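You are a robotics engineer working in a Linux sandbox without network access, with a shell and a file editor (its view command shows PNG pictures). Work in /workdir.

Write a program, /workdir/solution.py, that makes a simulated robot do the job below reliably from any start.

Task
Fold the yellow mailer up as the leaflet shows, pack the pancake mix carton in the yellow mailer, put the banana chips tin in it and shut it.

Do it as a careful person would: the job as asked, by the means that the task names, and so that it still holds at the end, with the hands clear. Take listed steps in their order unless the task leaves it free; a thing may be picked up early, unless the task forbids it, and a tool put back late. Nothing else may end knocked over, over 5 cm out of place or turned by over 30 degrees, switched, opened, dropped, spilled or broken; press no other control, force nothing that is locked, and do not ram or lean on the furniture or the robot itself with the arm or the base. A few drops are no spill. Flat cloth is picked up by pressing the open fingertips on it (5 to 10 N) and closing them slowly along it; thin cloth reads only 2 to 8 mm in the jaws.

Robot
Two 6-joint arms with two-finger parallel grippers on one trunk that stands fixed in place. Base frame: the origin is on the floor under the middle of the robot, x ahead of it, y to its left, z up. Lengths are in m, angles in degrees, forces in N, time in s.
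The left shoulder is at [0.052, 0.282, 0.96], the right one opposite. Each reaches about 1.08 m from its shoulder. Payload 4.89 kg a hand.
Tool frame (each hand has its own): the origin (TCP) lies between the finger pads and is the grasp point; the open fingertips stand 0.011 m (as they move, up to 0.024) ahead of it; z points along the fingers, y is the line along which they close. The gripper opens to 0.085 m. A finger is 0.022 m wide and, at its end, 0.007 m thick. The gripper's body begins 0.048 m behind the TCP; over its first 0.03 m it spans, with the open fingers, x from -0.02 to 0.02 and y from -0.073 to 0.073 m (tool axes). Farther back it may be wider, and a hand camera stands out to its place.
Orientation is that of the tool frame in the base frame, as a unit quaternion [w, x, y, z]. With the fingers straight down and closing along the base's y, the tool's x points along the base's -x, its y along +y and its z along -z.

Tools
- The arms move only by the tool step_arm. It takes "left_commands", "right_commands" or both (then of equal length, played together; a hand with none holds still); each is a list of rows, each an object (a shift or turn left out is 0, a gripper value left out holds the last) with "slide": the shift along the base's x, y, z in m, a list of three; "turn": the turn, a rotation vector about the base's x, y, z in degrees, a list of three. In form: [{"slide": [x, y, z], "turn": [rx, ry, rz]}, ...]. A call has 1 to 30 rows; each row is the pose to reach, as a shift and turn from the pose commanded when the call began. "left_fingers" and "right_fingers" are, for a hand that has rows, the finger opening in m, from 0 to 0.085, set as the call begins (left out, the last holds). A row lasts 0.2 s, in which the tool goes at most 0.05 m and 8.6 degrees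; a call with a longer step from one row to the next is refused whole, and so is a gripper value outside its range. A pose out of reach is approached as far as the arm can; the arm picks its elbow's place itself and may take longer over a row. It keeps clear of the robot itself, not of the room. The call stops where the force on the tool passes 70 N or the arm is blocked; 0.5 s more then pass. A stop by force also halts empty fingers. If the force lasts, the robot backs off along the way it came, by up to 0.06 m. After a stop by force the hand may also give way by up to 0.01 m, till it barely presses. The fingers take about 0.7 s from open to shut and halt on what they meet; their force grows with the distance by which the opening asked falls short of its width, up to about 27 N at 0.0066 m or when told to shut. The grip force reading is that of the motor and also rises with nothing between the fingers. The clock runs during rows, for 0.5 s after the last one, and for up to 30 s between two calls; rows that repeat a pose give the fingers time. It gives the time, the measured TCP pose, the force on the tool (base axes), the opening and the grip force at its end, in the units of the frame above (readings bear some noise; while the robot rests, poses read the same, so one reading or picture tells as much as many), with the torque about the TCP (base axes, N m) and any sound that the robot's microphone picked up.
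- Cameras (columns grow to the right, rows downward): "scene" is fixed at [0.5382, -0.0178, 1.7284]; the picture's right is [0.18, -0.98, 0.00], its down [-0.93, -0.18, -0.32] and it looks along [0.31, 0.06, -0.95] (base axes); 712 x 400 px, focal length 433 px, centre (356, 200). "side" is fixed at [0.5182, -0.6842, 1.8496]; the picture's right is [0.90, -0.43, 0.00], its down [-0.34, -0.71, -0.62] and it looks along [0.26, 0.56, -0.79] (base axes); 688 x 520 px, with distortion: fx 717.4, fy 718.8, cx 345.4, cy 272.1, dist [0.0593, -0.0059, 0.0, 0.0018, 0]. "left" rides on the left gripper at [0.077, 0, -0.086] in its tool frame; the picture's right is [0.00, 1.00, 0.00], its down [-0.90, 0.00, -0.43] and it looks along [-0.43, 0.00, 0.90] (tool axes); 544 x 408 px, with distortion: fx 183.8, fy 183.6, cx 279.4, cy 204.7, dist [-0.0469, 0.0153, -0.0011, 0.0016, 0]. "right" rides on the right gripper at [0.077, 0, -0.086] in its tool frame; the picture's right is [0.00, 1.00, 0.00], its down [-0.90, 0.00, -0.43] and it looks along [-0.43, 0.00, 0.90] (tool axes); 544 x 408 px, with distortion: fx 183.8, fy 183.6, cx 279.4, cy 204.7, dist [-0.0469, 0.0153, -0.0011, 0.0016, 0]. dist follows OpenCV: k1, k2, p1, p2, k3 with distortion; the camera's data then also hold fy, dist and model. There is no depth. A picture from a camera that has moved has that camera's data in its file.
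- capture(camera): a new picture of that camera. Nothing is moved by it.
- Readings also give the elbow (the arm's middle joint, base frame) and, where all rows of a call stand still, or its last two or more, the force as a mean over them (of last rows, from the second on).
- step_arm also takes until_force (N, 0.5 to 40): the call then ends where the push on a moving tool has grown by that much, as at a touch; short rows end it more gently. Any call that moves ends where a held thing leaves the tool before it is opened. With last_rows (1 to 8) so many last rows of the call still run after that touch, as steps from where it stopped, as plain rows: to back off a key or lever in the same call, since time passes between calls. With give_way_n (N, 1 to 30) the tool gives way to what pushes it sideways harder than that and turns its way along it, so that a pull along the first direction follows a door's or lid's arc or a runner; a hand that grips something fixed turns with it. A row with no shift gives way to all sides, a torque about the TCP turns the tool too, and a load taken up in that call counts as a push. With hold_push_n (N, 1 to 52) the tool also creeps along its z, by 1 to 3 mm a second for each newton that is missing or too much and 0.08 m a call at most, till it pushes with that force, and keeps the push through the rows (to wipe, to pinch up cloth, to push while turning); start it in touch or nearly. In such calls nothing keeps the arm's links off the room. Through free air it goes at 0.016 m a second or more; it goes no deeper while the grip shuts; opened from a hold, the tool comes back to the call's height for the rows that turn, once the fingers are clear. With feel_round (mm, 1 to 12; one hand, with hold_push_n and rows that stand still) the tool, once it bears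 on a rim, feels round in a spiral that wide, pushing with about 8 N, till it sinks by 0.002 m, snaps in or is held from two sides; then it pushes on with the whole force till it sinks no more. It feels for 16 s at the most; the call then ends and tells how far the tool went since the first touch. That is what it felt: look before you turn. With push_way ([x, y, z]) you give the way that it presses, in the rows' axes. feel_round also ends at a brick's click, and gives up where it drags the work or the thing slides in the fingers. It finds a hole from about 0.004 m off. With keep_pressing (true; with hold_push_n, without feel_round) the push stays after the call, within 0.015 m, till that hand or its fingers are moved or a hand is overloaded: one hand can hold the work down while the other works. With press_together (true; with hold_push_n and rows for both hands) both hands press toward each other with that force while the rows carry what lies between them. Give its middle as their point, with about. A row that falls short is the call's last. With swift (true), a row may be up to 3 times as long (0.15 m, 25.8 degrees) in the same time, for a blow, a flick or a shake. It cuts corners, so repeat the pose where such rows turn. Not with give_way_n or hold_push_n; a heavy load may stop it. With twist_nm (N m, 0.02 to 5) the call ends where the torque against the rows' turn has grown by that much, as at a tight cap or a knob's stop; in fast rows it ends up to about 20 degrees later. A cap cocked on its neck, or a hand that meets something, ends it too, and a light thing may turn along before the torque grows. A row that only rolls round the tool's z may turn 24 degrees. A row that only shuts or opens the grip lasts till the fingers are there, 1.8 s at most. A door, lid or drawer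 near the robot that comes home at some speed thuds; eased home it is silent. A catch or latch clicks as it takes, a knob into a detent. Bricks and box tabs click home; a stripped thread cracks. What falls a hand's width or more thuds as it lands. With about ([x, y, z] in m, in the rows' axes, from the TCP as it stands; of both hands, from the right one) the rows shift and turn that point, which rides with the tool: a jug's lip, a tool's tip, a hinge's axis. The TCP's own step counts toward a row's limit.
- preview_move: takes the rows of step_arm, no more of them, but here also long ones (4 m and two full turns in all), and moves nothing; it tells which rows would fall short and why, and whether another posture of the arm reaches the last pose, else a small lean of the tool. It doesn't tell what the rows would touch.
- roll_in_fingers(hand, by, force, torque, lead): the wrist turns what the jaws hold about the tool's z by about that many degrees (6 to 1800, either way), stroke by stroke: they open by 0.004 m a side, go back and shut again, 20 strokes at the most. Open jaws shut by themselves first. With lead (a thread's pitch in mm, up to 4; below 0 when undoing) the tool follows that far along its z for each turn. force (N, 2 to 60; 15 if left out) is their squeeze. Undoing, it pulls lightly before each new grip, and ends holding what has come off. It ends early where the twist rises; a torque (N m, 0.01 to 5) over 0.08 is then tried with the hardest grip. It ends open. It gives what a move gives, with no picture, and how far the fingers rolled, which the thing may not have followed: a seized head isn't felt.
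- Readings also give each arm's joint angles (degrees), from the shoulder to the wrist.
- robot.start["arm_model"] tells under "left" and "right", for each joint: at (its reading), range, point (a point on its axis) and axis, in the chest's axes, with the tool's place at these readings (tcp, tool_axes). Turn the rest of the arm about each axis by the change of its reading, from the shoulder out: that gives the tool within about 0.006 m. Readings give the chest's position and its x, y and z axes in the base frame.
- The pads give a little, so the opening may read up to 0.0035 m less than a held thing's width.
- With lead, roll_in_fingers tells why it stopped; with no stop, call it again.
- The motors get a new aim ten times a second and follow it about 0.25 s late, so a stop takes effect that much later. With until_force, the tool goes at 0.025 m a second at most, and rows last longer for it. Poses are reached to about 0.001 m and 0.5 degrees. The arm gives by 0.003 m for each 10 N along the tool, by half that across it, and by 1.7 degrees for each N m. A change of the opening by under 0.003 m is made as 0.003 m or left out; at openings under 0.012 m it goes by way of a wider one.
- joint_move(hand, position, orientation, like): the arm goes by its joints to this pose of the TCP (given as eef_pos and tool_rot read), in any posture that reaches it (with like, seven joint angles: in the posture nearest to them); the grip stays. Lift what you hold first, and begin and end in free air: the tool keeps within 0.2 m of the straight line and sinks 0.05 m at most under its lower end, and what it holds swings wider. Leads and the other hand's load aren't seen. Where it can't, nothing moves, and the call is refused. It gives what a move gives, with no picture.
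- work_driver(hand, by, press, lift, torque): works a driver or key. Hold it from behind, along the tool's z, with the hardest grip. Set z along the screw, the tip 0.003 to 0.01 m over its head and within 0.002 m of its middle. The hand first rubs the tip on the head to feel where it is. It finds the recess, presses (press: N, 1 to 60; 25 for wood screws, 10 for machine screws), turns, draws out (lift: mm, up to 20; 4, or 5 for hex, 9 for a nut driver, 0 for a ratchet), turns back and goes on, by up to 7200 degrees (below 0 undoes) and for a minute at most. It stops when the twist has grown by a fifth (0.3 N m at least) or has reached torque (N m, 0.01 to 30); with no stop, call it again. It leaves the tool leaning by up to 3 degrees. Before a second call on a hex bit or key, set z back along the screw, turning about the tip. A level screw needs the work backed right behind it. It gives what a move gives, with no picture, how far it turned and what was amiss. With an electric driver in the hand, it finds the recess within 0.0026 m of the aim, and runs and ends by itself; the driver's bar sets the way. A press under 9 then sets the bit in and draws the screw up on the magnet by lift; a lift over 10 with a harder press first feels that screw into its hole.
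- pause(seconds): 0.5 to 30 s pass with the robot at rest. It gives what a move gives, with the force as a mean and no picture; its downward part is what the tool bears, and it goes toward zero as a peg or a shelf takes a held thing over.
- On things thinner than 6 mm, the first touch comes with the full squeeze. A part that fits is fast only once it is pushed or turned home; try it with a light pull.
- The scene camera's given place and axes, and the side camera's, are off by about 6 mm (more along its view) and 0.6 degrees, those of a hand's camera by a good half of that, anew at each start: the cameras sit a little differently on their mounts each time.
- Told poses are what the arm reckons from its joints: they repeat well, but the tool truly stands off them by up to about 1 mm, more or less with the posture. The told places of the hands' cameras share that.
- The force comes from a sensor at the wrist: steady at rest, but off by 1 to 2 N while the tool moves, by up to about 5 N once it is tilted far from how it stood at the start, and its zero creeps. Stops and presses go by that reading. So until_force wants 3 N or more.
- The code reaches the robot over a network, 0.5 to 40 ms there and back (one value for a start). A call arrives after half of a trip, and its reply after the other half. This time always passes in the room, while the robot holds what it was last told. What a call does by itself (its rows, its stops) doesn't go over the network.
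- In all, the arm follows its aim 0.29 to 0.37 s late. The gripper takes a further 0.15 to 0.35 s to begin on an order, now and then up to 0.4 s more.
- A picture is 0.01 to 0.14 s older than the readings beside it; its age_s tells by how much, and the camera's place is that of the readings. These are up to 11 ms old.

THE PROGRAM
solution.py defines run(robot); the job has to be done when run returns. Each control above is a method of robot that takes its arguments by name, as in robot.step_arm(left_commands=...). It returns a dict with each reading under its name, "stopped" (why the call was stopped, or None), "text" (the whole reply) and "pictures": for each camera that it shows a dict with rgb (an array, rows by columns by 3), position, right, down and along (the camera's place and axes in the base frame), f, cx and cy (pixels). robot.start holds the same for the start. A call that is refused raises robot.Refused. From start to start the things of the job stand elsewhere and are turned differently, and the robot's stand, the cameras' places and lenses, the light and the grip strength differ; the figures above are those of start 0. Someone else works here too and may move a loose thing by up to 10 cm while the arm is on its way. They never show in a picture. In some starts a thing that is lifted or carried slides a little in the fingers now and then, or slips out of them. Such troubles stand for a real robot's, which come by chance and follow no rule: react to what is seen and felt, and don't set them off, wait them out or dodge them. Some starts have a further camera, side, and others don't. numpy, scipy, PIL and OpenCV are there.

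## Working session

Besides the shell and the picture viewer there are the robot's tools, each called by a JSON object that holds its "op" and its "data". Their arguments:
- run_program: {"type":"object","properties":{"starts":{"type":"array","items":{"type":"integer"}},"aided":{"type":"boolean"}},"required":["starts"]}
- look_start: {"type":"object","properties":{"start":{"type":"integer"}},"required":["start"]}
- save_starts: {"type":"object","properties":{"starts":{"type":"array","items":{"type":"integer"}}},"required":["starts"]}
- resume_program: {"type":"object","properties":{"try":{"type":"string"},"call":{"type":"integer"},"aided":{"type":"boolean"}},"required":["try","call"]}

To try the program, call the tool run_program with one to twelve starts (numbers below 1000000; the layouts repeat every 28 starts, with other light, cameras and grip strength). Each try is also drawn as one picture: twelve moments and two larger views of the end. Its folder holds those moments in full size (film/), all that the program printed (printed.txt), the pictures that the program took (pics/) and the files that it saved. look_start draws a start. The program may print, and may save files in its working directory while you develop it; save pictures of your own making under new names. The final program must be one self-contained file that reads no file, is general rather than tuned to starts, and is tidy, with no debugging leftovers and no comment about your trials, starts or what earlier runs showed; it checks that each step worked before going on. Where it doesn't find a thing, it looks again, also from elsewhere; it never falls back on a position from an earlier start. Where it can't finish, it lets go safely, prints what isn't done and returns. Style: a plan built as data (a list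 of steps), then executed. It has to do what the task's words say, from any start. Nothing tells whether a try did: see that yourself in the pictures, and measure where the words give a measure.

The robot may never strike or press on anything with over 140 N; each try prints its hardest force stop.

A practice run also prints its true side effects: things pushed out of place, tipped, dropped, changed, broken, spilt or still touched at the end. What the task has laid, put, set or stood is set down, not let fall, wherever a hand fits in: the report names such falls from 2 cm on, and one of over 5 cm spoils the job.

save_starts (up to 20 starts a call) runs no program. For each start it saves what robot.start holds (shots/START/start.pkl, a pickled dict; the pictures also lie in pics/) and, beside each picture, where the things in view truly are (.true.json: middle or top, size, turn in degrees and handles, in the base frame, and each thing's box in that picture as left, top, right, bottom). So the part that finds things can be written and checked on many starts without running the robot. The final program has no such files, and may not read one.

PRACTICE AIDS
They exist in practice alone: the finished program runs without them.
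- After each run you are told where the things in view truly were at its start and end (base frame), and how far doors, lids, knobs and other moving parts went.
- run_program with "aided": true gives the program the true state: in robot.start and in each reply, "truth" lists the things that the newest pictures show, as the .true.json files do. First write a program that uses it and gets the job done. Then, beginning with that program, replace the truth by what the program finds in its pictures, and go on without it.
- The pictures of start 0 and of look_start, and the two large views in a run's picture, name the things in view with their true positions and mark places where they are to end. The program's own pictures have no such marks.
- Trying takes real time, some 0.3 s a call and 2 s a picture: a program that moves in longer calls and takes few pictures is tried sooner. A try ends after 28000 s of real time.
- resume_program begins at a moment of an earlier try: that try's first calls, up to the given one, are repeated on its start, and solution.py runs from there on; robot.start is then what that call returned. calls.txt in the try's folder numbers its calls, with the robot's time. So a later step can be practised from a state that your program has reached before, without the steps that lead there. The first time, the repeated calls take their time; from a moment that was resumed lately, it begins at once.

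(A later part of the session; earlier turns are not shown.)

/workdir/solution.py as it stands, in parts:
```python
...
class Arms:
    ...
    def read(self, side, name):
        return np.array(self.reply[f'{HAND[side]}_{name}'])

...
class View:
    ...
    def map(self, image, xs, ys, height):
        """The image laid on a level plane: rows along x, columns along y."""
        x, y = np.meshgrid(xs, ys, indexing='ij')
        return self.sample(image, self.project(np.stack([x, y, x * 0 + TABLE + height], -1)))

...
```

```bash
cd /workdir && sed -n 900,1220p solution.py
```

```text
# ---------------------------------------------------------------- packing

def is_packed(job, thing):
    """Whether the last look shows the thing lying in the tray, clear of where the wings and the tuck flap will go."""
    found = job.find(thing, thing.floor)
    if not found:
        return False
    middle, askew = job.local(found[0]), found[1] - job.sight['yaw'] if thing is CARTON else 0
    reach = np.abs(turn(Z, askew)[:2, :2]) @ thing.size[:2] / 2
    return abs(middle[0]) + reach[0] < 73 and -45 < middle[1] - reach[1] and middle[1] + reach[1] < 58


def is_held(job, side, thing):
    return thing.grip + 0.9 < job.arms.opening(side) < thing.size[1] + 3


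def pick_up(job, side, thing, middle, yaw):
    """Take a thing across its width and lift it a little; tells whether the hand has it."""
    arms = job.arms

    def above(height):
        facing = (yaw + side * 135 + 90) % 180 - 90 - side * 135 if thing is CARTON else -side * 90
        return middle + Z * (height + tip_length(thing.size[1])), turn(Z, facing - 180) @ DOWN

    def is_there():
        job.look()
        found = job.find(thing)
        return not found or np.linalg.norm(found[0] - middle) < 10

    for _ in range(4):
        aimed_at = middle
        arms.move({side: [above(130), above(70)]}, {side: 80})
        middle, yaw = job.seek(thing)
        if np.linalg.norm(middle - aimed_at) < 15:
            break
    arms.move({side: [above(40)]})
    if is_there() and not arms.attempt({side: [above(thing.grip_height)]}, until_force=8) and is_there():
        arms.set_fingers(side, thing.grip)
        if is_held(job, side, thing) and not arms.attempt({side: [above(CARRY + thing.grip_height)]}, step=20, carrying=True):
            return True
    arms.set_fingers(side, 80)
    arms.move({side: [above(130)]})
    return False


def put_in(job, side, thing):
    """Carry the held thing over the side wall and set it down; if something is in the way, set it down beside the tray.

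    The carton goes in with the hand leaning clear of the lid.
    """
    arms, width = job.arms, thing.size[1]
    level = tool(-side * 90, 90) if thing is CARTON else tool(0, 90)
    R, spot = (turn(X, 7) @ level, np.array([0, 3, 25.0])) if thing is CARTON else (level, np.array([0, -6, 27.5]))

    def beside(height):
        return job.at((side * 210, 0, height + thing.grip_height), level, width)

    def held(back):
        return job.at(spot - R[:, 2] * back - Y * back / 5, R, width)

    def carries(path, **options):
        return is_held(job, side, thing) and not arms.attempt({side: path}, step=35, carrying=True, **options)

    if carries([beside(CARRY)]):
        job.locate()
        in_hand, (grip, axes) = job.find(thing, CARRY, [HAND[side]]), arms.aim[side]
        if in_hand:
            spot -= level[:, 0] * np.clip((in_hand[0] - grip) @ axes[:, 0], -20, 20)
        if carries([beside(90), held(75)]) and not carries([held(0)], until_force=8):
            if np.linalg.norm(arms.aim[side][0] - held(0)[0]) > 25 and carries([held(75), beside(90), beside(CARRY)]):
                carries([beside(0)], until_force=8)
    arms.set_fingers(side, width + (5 if thing is CARTON else 10))
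    arms.move({side: [held(75) if abs(job.local(arms.aim[side][0])[0]) < 40 else arms.shifted(side, 70 * Z)]}, step=25)
    job.locate(4)
    packed = is_packed(job, thing)
    arms.move({side: [arms.shifted(side, 25 * Z), job.at((side * 220, -55, 150), level, width)]}, step=30)
    return packed


def park(job, side):
    job.arms.move({side: [job.arms.shifted(side, 70 * Z), job.at((side * 220, -55, 150), tool(-side * 90, 90))]})


def drag(job, side, start, goal, top):
    """Slide a thing that lies flat from one place of the mailer's frame to another, with the fingertips on its top."""
    arms, R, other_hand = job.arms, tool(0, 78), job.arms.aim[-side]
    arms.move({side: [job.at((side * 220, -30, 130), R), job.at((*start, 100), R)]}, {side: 0})
    free = arms.force(side)
    if arms.attempt({side: [job.at((*start, top - 6), R)]}, until_force=4):
        arms.move({-side: [other_hand]})
        arms.press({side: free}, 5)
        arms.attempt({side: [arms.shifted(side, job.axes @ (*np.subtract(goal, start), 0))]}, until_force=15)
    park(job, side)


def push_off_wall(job, thing, x, y):
    """Sweep the fingertips over the side wall that a thing may lean on, towards its low end, so that it comes to lie flat."""
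    arms, R, side = job.arms, tool(0, 78), 1 if x > 0 else -1
    start, *way = [(140, 70), (58, 70), (58, thing.floor + thing.size[2] + 4)] if abs(x) < 88 else [(40, 100), (40, 70), (190, 70)]
    arms.move({side: [job.at((side * 220, -30, 130), R), job.at((side * start[0], y, start[1]), R)]}, {side: 0})
    arms.attempt({side: [job.at((side * u, y, z), R) for u, z in way]}, until_force=12)
    park(job, side)
    job.locate()


def drag_to_middle(job, thing, middle):
    place = job.local((job.find(thing, thing.floor) or [middle])[0])[:2]
    hold_corner(job)
    drag(job, -1, place, (0, 3), thing.floor + thing.size[2])
    leave_corner(job)
    park(job, 1)


def pack(job, thing):
    """Put a thing in the tray; after a slip, begin again from where it has come to lie: in the tray, under a wing or further off."""
    for _ in range(8):
        job.locate()
        at_tray = job.glimpse(thing)
        if at_tray is not None and not is_packed(job, thing):
            push_off_wall(job, thing, *at_tray)
        if is_packed(job, thing):
            return
        middle, yaw = job.seek(thing)
        x, y, _ = job.local(middle)
        side = 1 if x > 0 else -1
        if abs(x) < 88 and abs(y) < 54:
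            drag_to_middle(job, thing, middle)
        elif abs(x) < 155 and abs(y) < 54:
            drag(job, side, (x, y), (side * 210, y), thing.size[2])
        elif pick_up(job, side, thing, middle, yaw) and put_in(job, side, thing):
            return
    raise Trouble(f'the {thing.name} does not come to lie in the mailer')


# ---------------------------------------------------------------- shutting

def over_front_wall(job, side, out=0):
    """The pose for pinching the front wall, or so far back from it."""
    R = tool(-side * 90, 78)
    return job.at(np.array([side * 8, -54.5, 36]) - R[:, 2] * out, R, 3)


def hold_front_wall(job, side):
    arms = job.arms
    for _ in range(3):
        job.come_near(lambda: {side: [over_front_wall(job, side, 70)]}, {side: 24})
        if not arms.attempt({side: [over_front_wall(job, side)]}, until_force=12):
            free = arms.force(side)
            arms.set_fingers(side, 0)
            if 1 < arms.opening(side) < 6:
                arms.press({side: free}, 20)
                return
            arms.set_fingers(side, 24)
    raise Trouble('the front wall does not come between the fingers')


def fold_wing(job, side):
    """Turn in one of the lid's wings while the other hand holds the front wall."""
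    arms = job.arms
    holder, flip = -side, np.array([side, 1, 1])

    def pushing(angle, out=0):
        R = tool(-side * np.interp(angle, (0, 60, 160), (110, 90, 35)), 30, -side * 90)
        along, way = np.array([cos(angle), -sin(angle), 0]), np.array([-sin(angle), -cos(angle), 0])
        place = flip * (np.array([77, 56, 106]) + 39 * along - way * CARD / 2)
        return job.against(place - out * R[:, 2], flip * way, R)

    hold_front_wall(job, holder)
    for _ in range(3):
        arms.move({side: [pushing(-25, 50), pushing(-25)]}, {side: 0})
        arms.move({side: [pushing(t) for t in sweep(-15, 170, 12)]}, step=9)
        arms.wait(7)
        arms.move({side: [pushing(t) for t in sweep(170, 60, 20)] + [pushing(60, 80)]}, step=20)
        job.expect({'lid': -1, 'back wall': 89, 'front wall': 90}, 1)
        if job.has_turned(f'{HAND[side]} wing', 95):
            arms.move({holder: [over_front_wall(job, holder)] * 3}, {holder: 24})
            arms.move({holder: [over_front_wall(job, holder, 60), job.at((holder * 220, -60, 150), tool(side * 90, 78), 24)]})
            job.locate()
            return
    raise Trouble('a wing does not stay turned in')


def hold_corner(job):
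    """Lay the right hand's fingers on the front corner of the right wall, clear of the lid's way."""
    arms = job.arms
    R, spot = tool(-112, 6, 180), np.array([82, -48, 66.0])
    job.come_near(lambda: {1: [job.against(spot + (120, 0, 70), -Z, tool(-112, 45, -90)), job.against(spot + (50, 0, 30), -Z, R)]}, {1: 0})
    arms.move({1: [job.against(spot + 8 * Z, -Z, R)]})
    free = arms.force(1)
    arms.move({1: [job.against(spot - 5 * Z, -Z, R)]}, step=4)
    arms.press({1: free}, 22)
    job.locate()


def leave_corner(job):
    arms = job.arms
    arms.move({1: [arms.shifted(1, 12 * Z), arms.shifted(1, job.axes @ (80, 0, 80))]}, step=20)


def fold_tuck_flap(job):
    arms = job.arms
    hinge = np.array([25, 56, 168.8])

    def gripping(angle, out=0, aside=0):
        R = tool(0, 90 - angle, -90)
        return job.at(hinge + aside * X - R[:, 2] * (14 + out), R, 3)

    arms.move({-1: [job.at((-190, -10, 185), tool(0, 90, -90)), gripping(0, 4, -160)]}, {-1: 50})
    arms.move({-1: [gripping(0, 4), gripping(0)]}, step=30)
    arms.set_fingers(-1, 0)
    require(1 < arms.opening(-1) < 6, 'the tuck flap is not between the fingers')
    arms.move({-1: [gripping(t) for t in sweep(0, 95, 7)]})
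    arms.wait(3)
    arms.move({-1: [gripping(t) for t in sweep(95, 52, 8)]})
    arms.set_fingers(-1, 30)
    arms.move({-1: [gripping(52, 60)]}, step=25)
    job.expect({'lid': 0, 'back wall': 90}, 1)
    require(job.measure('tuck flap', (52, 26, 0)) > 35, 'the tuck flap does not stay bent')


def shut_lid(job):
    """Cup the lid and its flap between the open fingers, so that the flap slips in behind the front wall."""
    arms = job.arms
    wide, hinge, tucked = 36, np.array([42, 54.5, 64.5]), 118

    def frame(angle):
        return np.array([0, -sin(angle), cos(angle)]), np.array([0, cos(angle), sin(angle)])

    def touching(lid, inset, lean, by=(0, 0, 0)):
        """The rear fingertip on the lid, `inset` short of the flap's crease; the hand leans to the front."""
        along, outward = frame(lid)
        tip = hinge + (104.3 - inset) * along + outward * CARD / 2
        return job.at(tip - frame(lean)[1] * wide / 2 + by, tool(0, 90 - lean, -90), wide)

    def inset(lid, flap, lean):
        """How far from the crease the rear tip lies when the front tip holds the flap at that angle."""
        outward = frame(lid + flap)[1]
        gap = CARD / 2 * (frame(lid)[1] @ outward - 1) - wide * frame(lean)[1] @ outward
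        return gap / (frame(lid)[0] @ outward)

    def cupping(lid):
        lean = max(0, lid - 35)
        return touching(lid, inset(lid, np.interp(lid, (0, 40), (104, tucked)), lean), lean)

    arms.move({-1: [touching(0, 0, 0, (0, -30, 60)), touching(0, 0, 0, (0, 14, 45))]}, {-1: wide})
    arms.move({-1: [touching(0, 6, 0, 14 * Y), cupping(0)]}, step=6)
    arms.move({-1: [cupping(t) for t in sweep(0, 50, 4)]}, step=8)
    arms.move({-1: [cupping(t) for t in sweep(50, 66, 4)]}, step=8)
    deep = inset(66, tucked, 31)
    arms.move({-1: [touching(t, deep, np.interp(t, (66, 72), (31, -14))) for t in sweep(66, 72, 1)]})
    arms.move({-1: [touching(t, deep, -14) for t in sweep(72, 94, 4)]}, step=5)
    arms.wait(8)
    arms.move({-1: [arms.shifted(-1, 60 * Z)]}, step=10)
    job.expect({'tuck flap': 88, 'back wall': 91}, 1)
    require(job.measure('lid', (91, 65, 40)) > 79, 'the lid does not stay shut')


def stand_back(job):
    arms = job.arms
    leave_corner(job)
    arms.move({-1: [arms.shifted(-1, job.axes @ (-200, -50, 50))]})
    arms.wait(3)
    require(job.measure('lid', (91, 65, 40)) > 79, 'the lid has come open')


# ---------------------------------------------------------------- the plan

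PLAN = [
    ('find the blank and the things', survey),
    ('square the blank up', square_up),
    ('fold up the back wall', fold_back_wall),
    ('fold up the front wall', fold_front_wall),
    ('turn in the right front ear', fold_ear, 1, -1),
    ('turn in the right back ear', fold_ear, 1, 1),
    ('bring the right flap over the edge', bring_over_edge, 1, (1, -1)),
    ('raise the right wall', raise_side_wall, 1),
    ('roll the right wall over its ears', roll_side_wall, 1),
    ('take hold of the right wall', change_hands),
    ('turn in the left front ear', fold_ear, -1, -1),
    ('turn in the left back ear', fold_ear, -1, 1),
    ('bring the left flap over the edge', bring_over_edge, -1, (1,)),
    ('raise the left wall', raise_side_wall, -1),
    ('roll the left wall over its ears', roll_side_wall, -1),
    ('slide the tray in from the edge', slide_back),
    ('pack the pancake mix carton', pack, CARTON),
    ('pack the banana chips tin', pack, TIN),
    ("turn in the lid's right wing", fold_wing, 1),
    ("turn in the lid's left wing", fold_wing, -1),
    ('hold the mailer down', hold_corner),
    ('crease the tuck flap', fold_tuck_flap),
    ('shut the lid', shut_lid),
    ('take the hands away', stand_back),
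]


def let_go(job):
    """Open the fingers a little and draw the hands back the way they point."""
    arms = job.arms
    for side in HAND:
        arms.aim[side] = arms.pose(side)
        arms.attempt({}, {side: min(85, arms.opening(side) + 15)})
        arms.attempt({side: [arms.shifted(side, -80 * arms.aim[side][1][:, 2])]}, step=15, until_force=15)


def run(robot):
    job = Job(robot)
    for number, (_, action, *arguments) in enumerate(PLAN):
        try:
            action(job, *arguments)
        except (Trouble, robot.Refused) as trouble:
            let_go(job)
            print(f'Stopped, as {trouble}. Not done: ' + '; '.join(step[0] for step in PLAN[number:]) + '.')
            return
    print('The mailer is folded, packed and shut.')
```

```bash
cd /workdir && python - <<'E'
import ast,re,collections
src=open('solution.py').read()
t=ast.parse(src)
defs=[n.name for n in ast.walk(t) if isinstance(n,(ast.FunctionDef,ast.ClassDef))]
tops=[x.id for n in t.body if isinstance(n,ast.Assign) for tt in n.targets for x in ast.walk(tt) if isinstance(x,ast.Name)]
for d in defs+tops+['copy','itertools','re','namedtuple','Rotation']:
    if len(re.findall(r'\b'+d+r'\b',src))<2: print('unused',d)
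for f in ast.walk(t):
    if isinstance(f,ast.FunctionDef):
        st={x.id for x in ast.walk(f) if isinstance(x,ast.Name) and isinstance(x.ctx,ast.Store)}|{a.arg for a in f.args.args}
        ld={x.id for x in ast.walk(f) if isinstance(x,ast.Name) and isinstance(x.ctx,ast.Load)}
        u=st-ld-{'_','self'}
        if u: print(f.name,u)
print(max(map(len,src.splitlines())))
print([l for l in src.splitlines() if 'print(' in l or 'open(' in l or 'truth' in l])
E
md5sum solution.py; cp solution.py dev/final_candidate.py
```

```text
unused run
unused __getitem__
140
["            print(f'Stopped, as {trouble}. Not done: ' + '; '.join(step[0] for step in PLAN[number:]) + '.')", "    print('The mailer is folded, packed and shut.')"]
10a98e165063f205f72d9d9af383e3b4  solution.py
```

{"op": "run_program", "data": {"starts": [1009,1012,1015,1018,1021,1024,1027,1030,1033,1034,1039,1042]}}

```text
start 1009: the program ran to its end; ended at 475 s after 417 calls; force stops 0; side effects: none; picture: runs/037_start1009/film.png
truly, at the start (base frame, m): yellow mailer middle [0.694, -0.023, 0.741], turned -95.0 degrees; pancake mix carton middle [0.813, 0.389, 0.75], turned 162.0 degrees; yellow mailer inside top [0.698, -0.024, 0.743], turned -95.0 degrees; banana chips tin middle [0.814, -0.264, 0.749], turned -77.0 degrees; yellow mailer left inner wall middle [0.71, 0.165, 0.741], turned to 0.0 degrees (shut 90.0, open 0.0); yellow mailer right front ear middle [0.601, -0.125, 0.741], turned to -0.0 degrees (shut 90.0, open 0.0); yellow mailer left wall top middle [0.707, 0.131, 0.741], turned to 0.0 degrees (shut 90.0, open 0.0); yellow mailer left front ear middle [0.619, 0.092, 0.741], turned to -0.0 degrees (shut 90.0, open 0.0); yellow mailer right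 inner wall middle [0.678, -0.212, 0.741], turned to 0.0 degrees (shut 90.0, open 0.0); yellow mailer right wall top middle [0.681, -0.178, 0.741], turned to 0.0 degrees (shut 90.0, open 0.0); yellow mailer right outer wall middle [0.684, -0.143, 0.741], turned to -0.0 degrees (shut 90.0, open 0.0); yellow mailer left outer wall middle [0.704, 0.096, 0.741], turned to -0.0 degrees (shut 90.0, open 0.0); yellow mailer front wall middle [0.609, -0.016, 0.741], turned to -0.0 degrees (shut 90.0, open 0.0); yellow mailer left back ear middle [0.787, 0.078, 0.741], turned to 0.0 degrees (shut 90.0, open 0.0); yellow mailer right back ear middle [0.769, -0.139, 0.741], turned to 0.0 degrees (shut 90.0, open 0.0); yellow mailer back wall middle [0.779, -0.03, 0.741], turned to -0.0 degrees (shut 90.0, open 0.0)
truly, at the end (base frame, m): yellow mailer right wall top middle [0.666, -0.046, 0.804], turned to 93.1 degrees (shut 90.0, open 0.0); yellow mailer right outer wall middle [0.666, -0.049, 0.773], turned to 89.6 degrees (shut 90.0, open 0.0); yellow mailer right inner wall middle [0.666, -0.042, 0.773], turned to 86.2 degrees (shut 90.0, open 0.0); yellow mailer right lid wing middle [0.668, -0.036, 0.779], turned to 94.8 degrees (shut 90.0, open 0.0); yellow mailer left wall top middle [0.672, 0.124, 0.805], turned to 88.3 degrees (shut 90.0, open 0.0); yellow mailer left outer wall middle [0.672, 0.128, 0.773], turned to 89.6 degrees (shut 90.0, open 0.0); yellow mailer left lid wing middle [0.673, 0.114, 0.779], turned to 95.7 degrees (shut 90.0, open 0.0); yellow mailer left inner wall middle [0.672, 0.121, 0.774], turned to 91.0 degrees (shut 90.0, open 0.0); yellow mailer lid middle [0.669, 0.039, 0.802], turned to 91.5 degrees (shut 90.0, open 0.0); yellow mailer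 front wall middle [0.615, 0.041, 0.773], turned to 89.4 degrees (shut 90.0, open 0.0); yellow mailer tuck flap middle [0.618, 0.041, 0.772], turned to 88.1 degrees (shut 90.0, open 0.0); yellow mailer back wall middle [0.722, 0.037, 0.773], turned to 91.0 degrees (shut 90.0, open 0.0)
truly, parts that move: yellow mailer left inner wall turns from 90 (shut) to 0 (open) degrees: 0 at the start, 0 to 107.2 on the way, 91 at the end; yellow mailer right front ear turns from 90 (shut) to 0 (open) degrees: -0 at the start, -71 to 150.5 on the way, 89.5 at the end; yellow mailer left wall top turns from 90 (shut) to 0 (open) degrees: 0 at the start, 0 to 99.5 on the way, 88.3 at the end; yellow mailer left front ear turns from 90 (shut) to 0 (open) degrees: -0 at the start, -71 to 150.3 on the way, 89.5 at the end; yellow mailer right inner wall turns from 90 (shut) to 0 (open) degrees: 0 at the start, 0 to 106.7 on the way, 86.2 at the end; yellow mailer right wall top turns from 90 (shut) to 0 (open) degrees: 0 at the start, -0.1 to 94.3 on the way, 93.1 at the end; yellow mailer right outer wall turns from 90 (shut) to 0 (open) degrees: -0 at the start, -0 to 90.4 on the way, 89.6 at the end; yellow mailer left outer wall turns from 90 (shut) to 0 (open) degrees: -0 at the start, -0 to 90.4 on the way, 89.6 at the end
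The mailer is folded, packed and shut.

start 1012: the program ran to its end; ended at 498 s after 431 calls; force stops 0; side effects: none; picture: runs/037_start1012/film.png
truly, at the start (base frame, m): yellow mailer middle [0.705, -0.041, 0.741], turned -76.0 degrees; pancake mix carton middle [0.808, 0.315, 0.75], turned -70.0 degrees; yellow mailer inside top [0.708, -0.041, 0.743], turned -76.0 degrees; banana chips tin middle [0.819, -0.322, 0.749], turned -112.0 degrees; yellow mailer right inner wall middle [0.749, -0.225, 0.741], turned to 0.0 degrees (shut 90.0, open 0.0); yellow mailer right front ear middle [0.648, -0.167, 0.741], turned to -0.0 degrees (shut 90.0, open 0.0); yellow mailer right wall top middle [0.741, -0.192, 0.741], turned to 0.0 degrees (shut 90.0, open 0.0); yellow mailer right outer wall middle [0.733, -0.158, 0.741], turned to -0.0 degrees (shut 90.0, open 0.0); yellow mailer left inner wall middle [0.66, 0.142, 0.741], turned to 0.0 degrees (shut 90.0, open 0.0); yellow mailer left wall top middle [0.668, 0.109, 0.741], turned to 0.0 degrees (shut 90.0, open 0.0); yellow mailer front wall middle [0.622, -0.061, 0.741], turned to -0.0 degrees (shut 90.0, open 0.0); yellow mailer right back ear middle [0.812, -0.128, 0.741], turned to 0.0 degrees (shut 90.0, open 0.0); yellow mailer left outer wall middle [0.676, 0.075, 0.741], turned to -0.0 degrees (shut 90.0, open 0.0); yellow mailer left front ear middle [0.597, 0.045, 0.741], turned to -0.0 degrees (shut 90.0, open 0.0); yellow mailer left back ear middle [0.761, 0.084, 0.741], turned to 0.0 degrees (shut 90.0, open 0.0); yellow mailer back wall middle [0.788, -0.021, 0.741], turned to -0.0 degrees (shut 90.0, open 0.0)
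truly, at the end (base frame, m): yellow mailer right wall top middle [0.669, -0.046, 0.804], turned to 95.0 degrees (shut 90.0, open 0.0); yellow mailer right outer wall middle [0.669, -0.05, 0.773], turned to 89.6 degrees (shut 90.0, open 0.0); yellow mailer right inner wall middle [0.669, -0.043, 0.773], turned to 85.3 degrees (shut 90.0, open 0.0); yellow mailer right lid wing middle [0.67, -0.036, 0.779], turned to 95.2 degrees (shut 90.0, open 0.0); yellow mailer left wall top middle [0.673, 0.124, 0.805], turned to 88.1 degrees (shut 90.0, open 0.0); yellow mailer left outer wall middle [0.673, 0.127, 0.773], turned to 89.6 degrees (shut 90.0, open 0.0); yellow mailer left lid wing middle [0.674, 0.113, 0.779], turned to 95.8 degrees (shut 90.0, open 0.0); yellow mailer left inner wall middle [0.673, 0.12, 0.774], turned to 91.3 degrees (shut 90.0, open 0.0); yellow mailer lid middle [0.671, 0.039, 0.802], turned to 91.5 degrees (shut 90.0, open 0.0); yellow mailer front wall middle [0.616, 0.04, 0.773], turned to 89.3 degrees (shut 90.0, open 0.0); yellow mailer back wall middle [0.724, 0.038, 0.773], turned to 91.0 degrees (shut 90.0, open 0.0)
truly, parts that move: yellow mailer right inner wall turns from 90 (shut) to 0 (open) degrees: 0 at the start, 0 to 105.2 on the way, 85.3 at the end; yellow mailer right front ear turns from 90 (shut) to 0 (open) degrees: -0 at the start, -70.4 to 152.5 on the way, 89.5 at the end; yellow mailer right wall top turns from 90 (shut) to 0 (open) degrees: 0 at the start, -0.1 to 95 on the way, 95 at the end; yellow mailer right outer wall turns from 90 (shut) to 0 (open) degrees: -0 at the start, -0 to 90.4 on the way, 89.6 at the end; yellow mailer left inner wall turns from 90 (shut) to 0 (open) degrees: 0 at the start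, 0 to 106.7 on the way, 91.3 at the end; yellow mailer left wall top turns from 90 (shut) to 0 (open) degrees: 0 at the start, 0 to 99.6 on the way, 88.1 at the end; yellow mailer front wall turns from 90 (shut) to 0 (open) degrees: -0 at the start, -3 to 158.6 on the way, 89.3 at the end; yellow mailer right back ear turns from 90 (shut) to 0 (open) degrees: 0 at the start, -45.2 to 150.5 on the way, 89.5 at the end
The mailer is folded, packed and shut.

start 1015: the program ran to its end; ended at 511 s after 425 calls; force stops 0; side effects: none; picture: runs/037_start1015/film.png
truly, at the start (base frame, m): yellow mailer middle [0.762, 0.056, 0.741], turned -52.0 degrees; pancake mix carton middle [0.785, 0.442, 0.75], turned 7.0 degrees; yellow mailer inside top [0.765, 0.058, 0.743], turned -52.0 degrees; banana chips tin middle [0.818, -0.208, 0.749], turned -111.0 degrees; yellow mailer left inner wall middle [0.646, 0.205, 0.741], turned to 0.0 degrees (shut 90.0, open 0.0); yellow mailer left wall top middle [0.667, 0.178, 0.741], turned to 0.0 degrees (shut 90.0, open 0.0); yellow mailer front wall middle [0.695, 0.003, 0.741], turned to 0.0 degrees (shut 90.0, open 0.0); yellow mailer left outer wall middle [0.688, 0.15, 0.741], turned to -0.0 degrees (shut 90.0, open 0.0); yellow mailer left back ear middle [0.762, 0.193, 0.741], turned to 0.0 degrees (shut 90.0, open 0.0); yellow mailer right front ear middle [0.762, -0.082, 0.741], turned to -0.0 degrees (shut 90.0, open 0.0); yellow mailer left front ear middle [0.629, 0.09, 0.741], turned to -0.0 degrees (shut 90.0, open 0.0); yellow mailer left lid wing middle [0.834, 0.239, 0.741], turned to 0.0 degrees (shut 90.0, open 0.0); yellow mailer right outer wall middle [0.835, -0.039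, 0.741], turned to -0.0 degrees (shut 90.0, open 0.0); yellow mailer back wall middle [0.83, 0.108, 0.741], turned to -0.0 degrees (shut 90.0, open 0.0); yellow mailer right wall top middle [0.857, -0.067, 0.741], turned to 0.0 degrees (shut 90.0, open 0.0); yellow mailer lid middle [0.896, 0.16, 0.741], turned to -0.0 degrees (shut 90.0, open 0.0)
truly, at the end (base frame, m): yellow mailer right wall top middle [0.672, -0.027, 0.804], turned to 91.0 degrees (shut 90.0, open 0.0); yellow mailer right outer wall middle [0.672, -0.03, 0.773], turned to 89.6 degrees (shut 90.0, open 0.0); yellow mailer right inner wall middle [0.672, -0.023, 0.773], turned to 88.3 degrees (shut 90.0, open 0.0); yellow mailer right lid wing middle [0.674, -0.017, 0.779], turned to 93.6 degrees (shut 90.0, open 0.0); yellow mailer left wall top middle [0.671, 0.144, 0.804], turned to 93.4 degrees (shut 90.0, open 0.0); yellow mailer left outer wall middle [0.671, 0.147, 0.773], turned to 89.6 degrees (shut 90.0, open 0.0); yellow mailer left lid wing middle [0.672, 0.133, 0.779], turned to 95.7 degrees (shut 90.0, open 0.0); yellow mailer left inner wall middle [0.671, 0.14, 0.773], turned to 86.0 degrees (shut 90.0, open 0.0); yellow mailer lid middle [0.672, 0.059, 0.802], turned to 91.4 degrees (shut 90.0, open 0.0); yellow mailer front wall middle [0.617, 0.058, 0.773], turned to 89.3 degrees (shut 90.0, open 0.0); yellow mailer back wall middle [0.725, 0.059, 0.773], turned to 91.1 degrees (shut 90.0, open 0.0)
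truly, parts that move: yellow mailer left inner wall turns from 90 (shut) to 0 (open) degrees: 0 at the start, 0 to 101.6 on the way, 86 at the end; yellow mailer left wall top turns from 90 (shut) to 0 (open) degrees: 0 at the start, 0 to 99.5 on the way, 93.4 at the end; yellow mailer front wall turns from 90 (shut) to 0 (open) degrees: 0 at the start, -3.1 to 158 on the way, 89.3 at the end; yellow mailer left outer wall turns from 90 (shut) to 0 (open) degrees: -0 at the start, -0 to 90.5 on the way, 89.6 at the end; yellow mailer left back ear turns from 90 (shut) to 0 (open) degrees: 0 at the start, -51.6 to 151.3 on the way, 89.5 at the end; yellow mailer right front ear turns from 90 (shut) to 0 (open) degrees: -0 at the start, -68.3 to 147.5 on the way, 89.6 at the end; yellow mailer left front ear turns from 90 (shut) to 0 (open) degrees: -0 at the start, -68.3 to 153.4 on the way, 89.5 at the end; yellow mailer left lid wing turns from 90 (shut) to 0 (open) degrees: 0 at the start, 0 to 161.6 on the way, 95.7 at the end
The mailer is folded, packed and shut.

start 1018: the program ran to its end; ended at 390 s after 472 calls; force stops 0; side effects: none; picture: runs/037_start1018/film.png
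truly, at the start (base frame, m): yellow mailer middle [0.791, 0.12, 0.741], turned -69.0 degrees; pancake mix carton middle [0.878, 0.431, 0.75], turned 153.0 degrees; yellow mailer inside top [0.794, 0.122, 0.743], turned -69.0 degrees; banana chips tin middle [0.821, -0.242, 0.749], turned -97.0 degrees; yellow mailer left inner wall middle [0.724, 0.297, 0.741], turned to 0.0 degrees (shut 90.0, open 0.0); yellow mailer left wall top middle [0.736, 0.265, 0.741], turned to 0.0 degrees (shut 90.0, open 0.0); yellow mailer left outer wall middle [0.748, 0.233, 0.741], turned to -0.0 degrees (shut 90.0, open 0.0); yellow mailer left front ear middle [0.674, 0.192, 0.741], turned to -0.0 degrees (shut 90.0, open 0.0); yellow mailer right front ear middle [0.75, -0.011, 0.741], turned to -0.0 degrees (shut 90.0, open 0.0); yellow mailer left back ear middle [0.831, 0.252, 0.741], turned to 0.0 degrees (shut 90.0, open 0.0); yellow mailer right inner wall middle [0.858, -0.057, 0.741], turned to 0.0 degrees (shut 90.0, open 0.0); yellow mailer right wall top middle [0.845, -0.025, 0.741], turned to 0.0 degrees (shut 90.0, open 0.0); yellow mailer left lid wing middle [0.914, 0.274, 0.741], turned to 0.0 degrees (shut 90.0, open 0.0); yellow mailer right outer wall middle [0.833, 0.008, 0.741], turned to -0.0 degrees (shut 90.0, open 0.0)
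truly, at the end (base frame, m): yellow mailer middle [0.719, 0.04, 0.741], turned -90.0 degrees; pancake mix carton middle [0.879, 0.432, 0.75], turned 153.0 degrees; yellow mailer inside top [0.723, 0.04, 0.743], turned -90.0 degrees; banana chips tin middle [0.821, -0.242, 0.749], turned -97.0 degrees; yellow mailer right lid wing middle [0.774, -0.061, 0.857], turned to 0.0 degrees (shut 90.0, open 0.0); yellow mailer right wall top middle [0.719, -0.046, 0.805], turned to 85.8 degrees (shut 90.0, open 0.0); yellow mailer tuck flap middle [0.775, 0.04, 0.937], turned to 0.8 degrees (shut 90.0, open 0.0); yellow mailer right outer wall middle [0.719, -0.049, 0.773], turned to 89.6 degrees (shut 90.0, open 0.0); yellow mailer right inner wall middle [0.719, -0.042, 0.774], turned to 93.6 degrees (shut 90.0, open 0.0); yellow mailer lid middle [0.774, 0.04, 0.857], turned to 0.3 degrees (shut 90.0, open 0.0); yellow mailer front wall middle [0.665, 0.04, 0.773], turned to 89.2 degrees (shut 90.0, open 0.0); yellow mailer back wall middle [0.774, 0.04, 0.773], turned to 89.2 degrees (shut 90.0, open 0.0); yellow mailer left lid wing middle [0.775, 0.14, 0.857], turned to 0.1 degrees (shut 90.0, open 0.0); yellow mailer left wall top middle [0.719, 0.125, 0.804], turned to 90.5 degrees (shut 90.0, open 0.0); yellow mailer left inner wall middle [0.719, 0.121, 0.773], turned to 88.9 degrees (shut 90.0, open 0.0); yellow mailer left outer wall middle [0.719, 0.128, 0.773], turned to 89.6 degrees (shut 90.0, open 0.0)
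truly, parts that move: yellow mailer left inner wall turns from 90 (shut) to 0 (open) degrees: 0 at the start, 0 to 109.3 on the way, 88.9 at the end; yellow mailer left wall top turns from 90 (shut) to 0 (open) degrees: 0 at the start, 0 to 99.3 on the way, 90.5 at the end; yellow mailer left outer wall turns from 90 (shut) to 0 (open) degrees: -0 at the start, -0 to 90.4 on the way, 89.6 at the end; yellow mailer left front ear turns from 90 (shut) to 0 (open) degrees: -0 at the start, -68.7 to 150.1 on the way, 89.5 at the end; yellow mailer right front ear turns from 90 (shut) to 0 (open) degrees: -0 at the start, -68.7 to 149.6 on the way, 89.5 at the end; yellow mailer left back ear turns from 90 (shut) to 0 (open) degrees: 0 at the start, -48.6 to 149.5 on the way, 89.5 at the end; yellow mailer right inner wall turns from 90 (shut) to 0 (open) degrees: 0 at the start, 0 to 111.6 on the way, 93.6 at the end; yellow mailer right wall top turns from 90 (shut) to 0 (open) degrees: 0 at the start, -0.1 to 90.6 on the way, 85.8 at the end
Stopped, as the pancake mix carton does not come to lie in the mailer. Not done: pack the pancake mix carton; pack the banana chips tin; turn in the lid's right wing; turn in the lid's left wing; hold the mailer down; crease the tuck flap; shut the lid; take the hands away.

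start 1021: the program ran to its end; ended at 499 s after 426 calls; force stops 0; side effects: none; picture: runs/037_start1021/film.png
truly, at the start (base frame, m): yellow mailer middle [0.791, 0.102, 0.741], turned -70.0 degrees; pancake mix carton middle [0.783, 0.38, 0.75], turned 89.0 degrees; yellow mailer inside top [0.795, 0.103, 0.743], turned -70.0 degrees; banana chips tin middle [0.828, -0.26, 0.749], turned -116.0 degrees; yellow mailer left inner wall middle [0.725, 0.279, 0.741], turned to 0.0 degrees (shut 90.0, open 0.0); yellow mailer left wall top middle [0.737, 0.247, 0.741], turned to 0.0 degrees (shut 90.0, open 0.0); yellow mailer left outer wall middle [0.749, 0.215, 0.741], turned to -0.0 degrees (shut 90.0, open 0.0); yellow mailer left front ear middle [0.674, 0.175, 0.741], turned to -0.0 degrees (shut 90.0, open 0.0); yellow mailer left back ear middle [0.832, 0.233, 0.741], turned to 0.0 degrees (shut 90.0, open 0.0); yellow mailer front wall middle [0.711, 0.072, 0.741], turned to 0.0 degrees (shut 90.0, open 0.0); yellow mailer right front ear middle [0.75, -0.029, 0.741], turned to -0.0 degrees (shut 90.0, open 0.0); yellow mailer left lid wing middle [0.915, 0.255, 0.741], turned to 0.0 degrees (shut 90.0, open 0.0); yellow mailer back wall middle [0.871, 0.132, 0.741], turned to -0.0 degrees (shut 90.0, open 0.0); yellow mailer lid middle [0.95, 0.161, 0.741], turned to -0.0 degrees (shut 90.0, open 0.0); yellow mailer right wall top middle [0.845, -0.043, 0.741], turned to 0.0 degrees (shut 90.0, open 0.0); yellow mailer right outer wall middle [0.833, -0.01, 0.741], turned to -0.0 degrees (shut 90.0, open 0.0)
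truly, at the end (base frame, m): yellow mailer right wall top middle [0.673, -0.045, 0.804], turned to 93.1 degrees (shut 90.0, open 0.0); yellow mailer right outer wall middle [0.673, -0.048, 0.773], turned to 89.6 degrees (shut 90.0, open 0.0); yellow mailer right inner wall middle [0.673, -0.041, 0.773], turned to 86.3 degrees (shut 90.0, open 0.0); yellow mailer right lid wing middle [0.674, -0.035, 0.779], turned to 94.5 degrees (shut 90.0, open 0.0); yellow mailer left wall top middle [0.673, 0.126, 0.804], turned to 90.7 degrees (shut 90.0, open 0.0); yellow mailer left outer wall middle [0.673, 0.129, 0.773], turned to 89.6 degrees (shut 90.0, open 0.0); yellow mailer left lid wing middle [0.675, 0.115, 0.779], turned to 95.5 degrees (shut 90.0, open 0.0); yellow mailer left inner wall middle [0.673, 0.122, 0.773], turned to 88.7 degrees (shut 90.0, open 0.0); yellow mailer lid middle [0.674, 0.04, 0.802], turned to 91.5 degrees (shut 90.0, open 0.0); yellow mailer front wall middle [0.619, 0.041, 0.773], turned to 89.4 degrees (shut 90.0, open 0.0); yellow mailer back wall middle [0.727, 0.04, 0.773], turned to 91.0 degrees (shut 90.0, open 0.0)
truly, parts that move: yellow mailer left inner wall turns from 90 (shut) to 0 (open) degrees: 0 at the start, 0 to 108.7 on the way, 88.7 at the end; yellow mailer left wall top turns from 90 (shut) to 0 (open) degrees: 0 at the start, 0 to 99.6 on the way, 90.7 at the end; yellow mailer left outer wall turns from 90 (shut) to 0 (open) degrees: -0 at the start, -0 to 90.4 on the way, 89.6 at the end; yellow mailer left front ear turns from 90 (shut) to 0 (open) degrees: -0 at the start, -68.9 to 149.9 on the way, 89.5 at the end; yellow mailer left back ear turns from 90 (shut) to 0 (open) degrees: 0 at the start, -48.7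 to 150.2 on the way, 89.5 at the end; yellow mailer front wall turns from 90 (shut) to 0 (open) degrees: 0 at the start, -3 to 158.2 on the way, 89.4 at the end; yellow mailer right front ear turns from 90 (shut) to 0 (open) degrees: -0 at the start, -68.9 to 149.9 on the way, 89.7 at the end; yellow mailer left lid wing turns from 90 (shut) to 0 (open) degrees: 0 at the start, 0 to 161.2 on the way, 95.5 at the end
The mailer is folded, packed and shut.

start 1024: the program ran to its end; ended at 492 s after 433 calls; force stops 0; side effects: none; picture: runs/037_start1024/film.png
truly, at the start (base frame, m): yellow mailer middle [0.752, 0.116, 0.741], turned -71.0 degrees; pancake mix carton middle [0.853, 0.455, 0.75], turned 173.0 degrees; yellow mailer inside top [0.755, 0.117, 0.743], turned -71.0 degrees; banana chips tin middle [0.847, -0.143, 0.749], turned -85.0 degrees; yellow mailer left inner wall middle [0.691, 0.295, 0.741], turned to 0.0 degrees (shut 90.0, open 0.0); yellow mailer left wall top middle [0.702, 0.263, 0.741], turned to 0.0 degrees (shut 90.0, open 0.0); yellow mailer left outer wall middle [0.713, 0.23, 0.741], turned to -0.0 degrees (shut 90.0, open 0.0); yellow mailer left front ear middle [0.637, 0.192, 0.741], turned to -0.0 degrees (shut 90.0, open 0.0); yellow mailer left back ear middle [0.797, 0.246, 0.741], turned to 0.0 degrees (shut 90.0, open 0.0); yellow mailer left lid wing middle [0.88, 0.265, 0.741], turned to 0.0 degrees (shut 90.0, open 0.0); yellow mailer right front ear middle [0.707, -0.014, 0.741], turned to -0.0 degrees (shut 90.0, open 0.0); yellow mailer front wall middle [0.671, 0.089, 0.741], turned to 0.0 degrees (shut 90.0, open 0.0); yellow mailer back wall middle [0.833, 0.144, 0.741],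 turned to -0.0 degrees (shut 90.0, open 0.0); yellow mailer lid middle [0.912, 0.17, 0.741], turned to -0.0 degrees (shut 90.0, open 0.0); yellow mailer right outer wall middle [0.79, 0.002, 0.741], turned to -0.0 degrees (shut 90.0, open 0.0); yellow mailer right wall top middle [0.801, -0.031, 0.741], turned to 0.0 degrees (shut 90.0, open 0.0)
truly, at the end (base frame, m): yellow mailer middle [0.709, 0.123, 0.741], turned -92.0 degrees; yellow mailer right wall top middle [0.706, 0.038, 0.804], turned to 91.3 degrees (shut 90.0, open 0.0); yellow mailer right outer wall middle [0.706, 0.034, 0.773], turned to 89.6 degrees (shut 90.0, open 0.0); yellow mailer right inner wall middle [0.706, 0.041, 0.773], turned to 88.1 degrees (shut 90.0, open 0.0); yellow mailer right lid wing middle [0.708, 0.048, 0.779], turned to 94.9 degrees (shut 90.0, open 0.0); yellow mailer left wall top middle [0.711, 0.208, 0.805], turned to 88.6 degrees (shut 90.0, open 0.0); yellow mailer left outer wall middle [0.712, 0.211, 0.773], turned to 89.6 degrees (shut 90.0, open 0.0); yellow mailer left lid wing middle [0.712, 0.197, 0.779], turned to 96.1 degrees (shut 90.0, open 0.0); yellow mailer left inner wall middle [0.711, 0.204, 0.774], turned to 90.7 degrees (shut 90.0, open 0.0); yellow mailer lid middle [0.709, 0.123, 0.802], turned to 91.5 degrees (shut 90.0, open 0.0); yellow mailer front wall middle [0.655, 0.124, 0.773], turned to 89.3 degrees (shut 90.0, open 0.0); yellow mailer back wall middle [0.762, 0.121, 0.773], turned to 91.0 degrees (shut 90.0, open 0.0)
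truly, parts that move: yellow mailer left inner wall turns from 90 (shut) to 0 (open) degrees: 0 at the start, 0 to 107.6 on the way, 90.7 at the end; yellow mailer left wall top turns from 90 (shut) to 0 (open) degrees: 0 at the start, 0 to 99.5 on the way, 88.6 at the end; yellow mailer left outer wall turns from 90 (shut) to 0 (open) degrees: -0 at the start, -0 to 90.4 on the way, 89.6 at the end; yellow mailer left front ear turns from 90 (shut) to 0 (open) degrees: -0 at the start, -67.3 to 153.1 on the way, 89.5 at the end; yellow mailer left back ear turns from 90 (shut) to 0 (open) degrees: 0 at the start, -52 to 149 on the way, 89.5 at the end; yellow mailer left lid wing turns from 90 (shut) to 0 (open) degrees: 0 at the start, 0 to 162.4 on the way, 96.1 at the end; yellow mailer right front ear turns from 90 (shut) to 0 (open) degrees: -0 at the start, -67.3 to 151.5 on the way, 89.5 at the end; yellow mailer front wall turns from 90 (shut) to 0 (open) degrees: 0 at the start, -2.9 to 157.8 on the way, 89.3 at the end
The mailer is folded, packed and shut.

start 1027: the program ran to its end; ended at 514 s after 449 calls; force stops 0; side effects: none; picture: runs/037_start1027/film.png
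truly, at the start (base frame, m): yellow mailer middle [0.755, 0.082, 0.741], turned -73.0 degrees; pancake mix carton middle [0.809, 0.356, 0.75], turned -29.0 degrees; yellow mailer inside top [0.758, 0.084, 0.743], turned -73.0 degrees; banana chips tin middle [0.789, -0.276, 0.749], turned -113.0 degrees; yellow mailer left inner wall middle [0.698, 0.263, 0.741], turned to 0.0 degrees (shut 90.0, open 0.0); yellow mailer right front ear middle [0.707, -0.047, 0.741], turned to -0.0 degrees (shut 90.0, open 0.0); yellow mailer left wall top middle [0.708, 0.23, 0.741], turned to 0.0 degrees (shut 90.0, open 0.0); yellow mailer right inner wall middle [0.811, -0.098, 0.741], turned to 0.0 degrees (shut 90.0, open 0.0); yellow mailer left outer wall middle [0.719, 0.197, 0.741], turned to -0.0 degrees (shut 90.0, open 0.0); yellow mailer right wall top middle [0.801, -0.065, 0.741], turned to 0.0 degrees (shut 90.0, open 0.0); yellow mailer right outer wall middle [0.79, -0.032, 0.741], turned to -0.0 degrees (shut 90.0, open 0.0); yellow mailer left back ear middle [0.802, 0.211, 0.741], turned to 0.0 degrees (shut 90.0, open 0.0); yellow mailer left front ear middle [0.642, 0.161, 0.741], turned to -0.0 degrees (shut 90.0, open 0.0); yellow mailer front wall middle [0.673, 0.057, 0.741], turned to 0.0 degrees (shut 90.0, open 0.0); yellow mailer left lid wing middle [0.887, 0.229, 0.741], turned to 0.0 degrees (shut 90.0, open 0.0)
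truly, at the end (base frame, m): yellow mailer middle [0.67, 0.038, 0.742], turned -90.0 degrees; yellow mailer right wall top middle [0.669, -0.047, 0.804], turned to 95.0 degrees (shut 90.0, open 0.0); yellow mailer right outer wall middle [0.669, -0.05, 0.773], turned to 89.6 degrees (shut 90.0, open 0.0); yellow mailer right lid wing middle [0.671, -0.037, 0.779], turned to 93.2 degrees (shut 90.0, open 0.0); yellow mailer left wall top middle [0.67, 0.124, 0.805], turned to 89.5 degrees (shut 90.0, open 0.0); yellow mailer left outer wall middle [0.67, 0.127, 0.773], turned to 89.6 degrees (shut 90.0, open 0.0); yellow mailer left lid wing middle [0.672, 0.113, 0.779], turned to 96.1 degrees (shut 90.0, open 0.0); yellow mailer left inner wall middle [0.67, 0.12, 0.774], turned to 89.9 degrees (shut 90.0, open 0.0); yellow mailer lid middle [0.67, 0.038, 0.802], turned to 91.5 degrees (shut 90.0, open 0.0); yellow mailer front wall middle [0.616, 0.039, 0.773], turned to 89.4 degrees (shut 90.0, open 0.0); yellow mailer tuck flap middle [0.619, 0.039, 0.772], turned to 88.1 degrees (shut 90.0, open 0.0); yellow mailer back wall middle [0.723, 0.038, 0.773], turned to 91.0 degrees (shut 90.0, open 0.0)
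truly, parts that move: yellow mailer left inner wall turns from 90 (shut) to 0 (open) degrees: 0 at the start, 0 to 100.6 on the way, 89.9 at the end; yellow mailer right front ear turns from 90 (shut) to 0 (open) degrees: -0 at the start, -69.6 to 151.1 on the way, 89.5 at the end; yellow mailer left wall top turns from 90 (shut) to 0 (open) degrees: 0 at the start, 0 to 99.5 on the way, 89.5 at the end; yellow mailer right inner wall turns from 90 (shut) to 0 (open) degrees: 0 at the start, 0 to 106.9 on the way, 85.3 at the end; yellow mailer left outer wall turns from 90 (shut) to 0 (open) degrees: -0 at the start, -0 to 90.4 on the way, 89.6 at the end; yellow mailer right wall top turns from 90 (shut) to 0 (open) degrees: 0 at the start, -0.1 to 95 on the way, 95 at the end; yellow mailer right outer wall turns from 90 (shut) to 0 (open) degrees: -0 at the start, -0 to 90.4 on the way, 89.6 at the end; yellow mailer left back ear turns from 90 (shut) to 0 (open) degrees: 0 at the start, -47.3 to 152.5 on the way, 89.5 at the end
The mailer is folded, packed and shut.

start 1030: the program ran to its end; ended at 517 s after 431 calls; force stops 0; side effects: none; picture: runs/037_start1030/film.png
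truly, at the start (base frame, m): yellow mailer middle [0.788, 0.041, 0.741], turned -128.0 degrees; pancake mix carton middle [0.865, 0.375, 0.75], turned 52.0 degrees; yellow mailer inside top [0.791, 0.038, 0.743], turned -128.0 degrees; banana chips tin middle [0.874, -0.233, 0.749], turned -78.0 degrees; yellow mailer right inner wall middle [0.672, -0.108, 0.741], turned to 0.0 degrees (shut 90.0, open 0.0); yellow mailer right wall top middle [0.693, -0.081, 0.741], turned to 0.0 degrees (shut 90.0, open 0.0); yellow mailer right back ear middle [0.788, -0.097, 0.741], turned to 0.0 degrees (shut 90.0, open 0.0); yellow mailer right outer wall middle [0.714, -0.054, 0.741], turned to -0.0 degrees (shut 90.0, open 0.0); yellow mailer right lid wing middle [0.86, -0.142, 0.741], turned to 0.0 degrees (shut 90.0, open 0.0); yellow mailer right front ear middle [0.655, 0.007, 0.741], turned to -0.0 degrees (shut 90.0, open 0.0); yellow mailer left front ear middle [0.788, 0.178, 0.741], turned to -0.0 degrees (shut 90.0, open 0.0); yellow mailer back wall middle [0.856, -0.012, 0.741], turned to -0.0 degrees (shut 90.0, open 0.0); yellow mailer front wall middle [0.721, 0.093, 0.741], turned to 0.0 degrees (shut 90.0, open 0.0); yellow mailer lid middle [0.922, -0.063, 0.741], turned to -0.0 degrees (shut 90.0, open 0.0); yellow mailer tuck flap middle [0.985, -0.112, 0.741], turned to -0.0 degrees (shut 90.0, open 0.0); yellow mailer left outer wall middle [0.862, 0.136, 0.741], turned to -0.0 degrees (shut 90.0, open 0.0)
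truly, at the end (base frame, m): yellow mailer right wall top middle [0.717, -0.046, 0.804], turned to 93.4 degrees (shut 90.0, open 0.0); yellow mailer right outer wall middle [0.717, -0.049, 0.773], turned to 89.6 degrees (shut 90.0, open 0.0); yellow mailer right inner wall middle [0.717, -0.042, 0.773], turned to 86.0 degrees (shut 90.0, open 0.0); yellow mailer right lid wing middle [0.718, -0.036, 0.779], turned to 95.3 degrees (shut 90.0, open 0.0); yellow mailer left wall top middle [0.719, 0.124, 0.805], turned to 88.3 degrees (shut 90.0, open 0.0); yellow mailer left outer wall middle [0.719, 0.128, 0.773], turned to 89.6 degrees (shut 90.0, open 0.0); yellow mailer left lid wing middle [0.72, 0.114, 0.779], turned to 95.8 degrees (shut 90.0, open 0.0); yellow mailer left inner wall middle [0.719, 0.12, 0.774], turned to 91.0 degrees (shut 90.0, open 0.0); yellow mailer lid middle [0.718, 0.039, 0.802], turned to 91.3 degrees (shut 90.0, open 0.0); yellow mailer front wall middle [0.663, 0.04, 0.773], turned to 89.2 degrees (shut 90.0, open 0.0); yellow mailer back wall middle [0.771, 0.038, 0.773], turned to 91.1 degrees (shut 90.0, open 0.0)
truly, parts that move: yellow mailer right inner wall turns from 90 (shut) to 0 (open) degrees: 0 at the start, 0 to 107.4 on the way, 86 at the end; yellow mailer right wall top turns from 90 (shut) to 0 (open) degrees: 0 at the start, -0.1 to 94.5 on the way, 93.4 at the end; yellow mailer right back ear turns from 90 (shut) to 0 (open) degrees: 0 at the start, -49.6 to 150.2 on the way, 89.5 at the end; yellow mailer right outer wall turns from 90 (shut) to 0 (open) degrees: -0 at the start, -0 to 90.4 on the way, 89.6 at the end; yellow mailer right lid wing turns from 90 (shut) to 0 (open) degrees: 0 at the start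, 0 to 160.8 on the way, 95.3 at the end; yellow mailer right front ear turns from 90 (shut) to 0 (open) degrees: -0 at the start, -68 to 150.2 on the way, 89.5 at the end; yellow mailer left front ear turns from 90 (shut) to 0 (open) degrees: -0 at the start, -68 to 152.3 on the way, 89.5 at the end; yellow mailer back wall turns from 90 (shut) to 0 (open) degrees: -0 at the start, -0.3 to 152.4 on the way, 91.1 at the end
The mailer is folded, packed and shut.

start 1033: the program ran to its end; ended at 502 s after 463 calls; force stops 0; side effects: none; picture: runs/037_start1033/film.png
truly, at the start (base frame, m): yellow mailer middle [0.783, 0.053, 0.741], turned -153.0 degrees; pancake mix carton middle [0.839, 0.358, 0.75], turned 23.0 degrees; yellow mailer inside top [0.784, 0.049, 0.743], turned -153.0 degrees; banana chips tin middle [0.793, -0.275, 0.749], turned -66.0 degrees; yellow mailer right front ear middle [0.647, 0.078, 0.741], turned to -0.0 degrees (shut 90.0, open 0.0); yellow mailer front wall middle [0.744, 0.129, 0.741], turned to 0.0 degrees (shut 90.0, open 0.0); yellow mailer right outer wall middle [0.676, -0.002, 0.741], turned to -0.0 degrees (shut 90.0, open 0.0); yellow mailer right wall top middle [0.645, -0.018, 0.741], turned to 0.0 degrees (shut 90.0, open 0.0); yellow mailer right inner wall middle [0.614, -0.034, 0.741], turned to 0.0 degrees (shut 90.0, open 0.0); yellow mailer left front ear middle [0.841, 0.177, 0.741], turned to -0.0 degrees (shut 90.0, open 0.0); yellow mailer right back ear middle [0.724, -0.072, 0.741], turned to 0.0 degrees (shut 90.0, open 0.0); yellow mailer left outer wall middle [0.889, 0.108, 0.741], turned to -0.0 degrees (shut 90.0, open 0.0); yellow mailer right lid wing middle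 [0.771, -0.144, 0.741], turned to 0.0 degrees (shut 90.0, open 0.0); yellow mailer back wall middle [0.822, -0.023, 0.741], turned to -0.0 degrees (shut 90.0, open 0.0); yellow mailer left wall top middle [0.92, 0.124, 0.741], turned to 0.0 degrees (shut 90.0, open 0.0)
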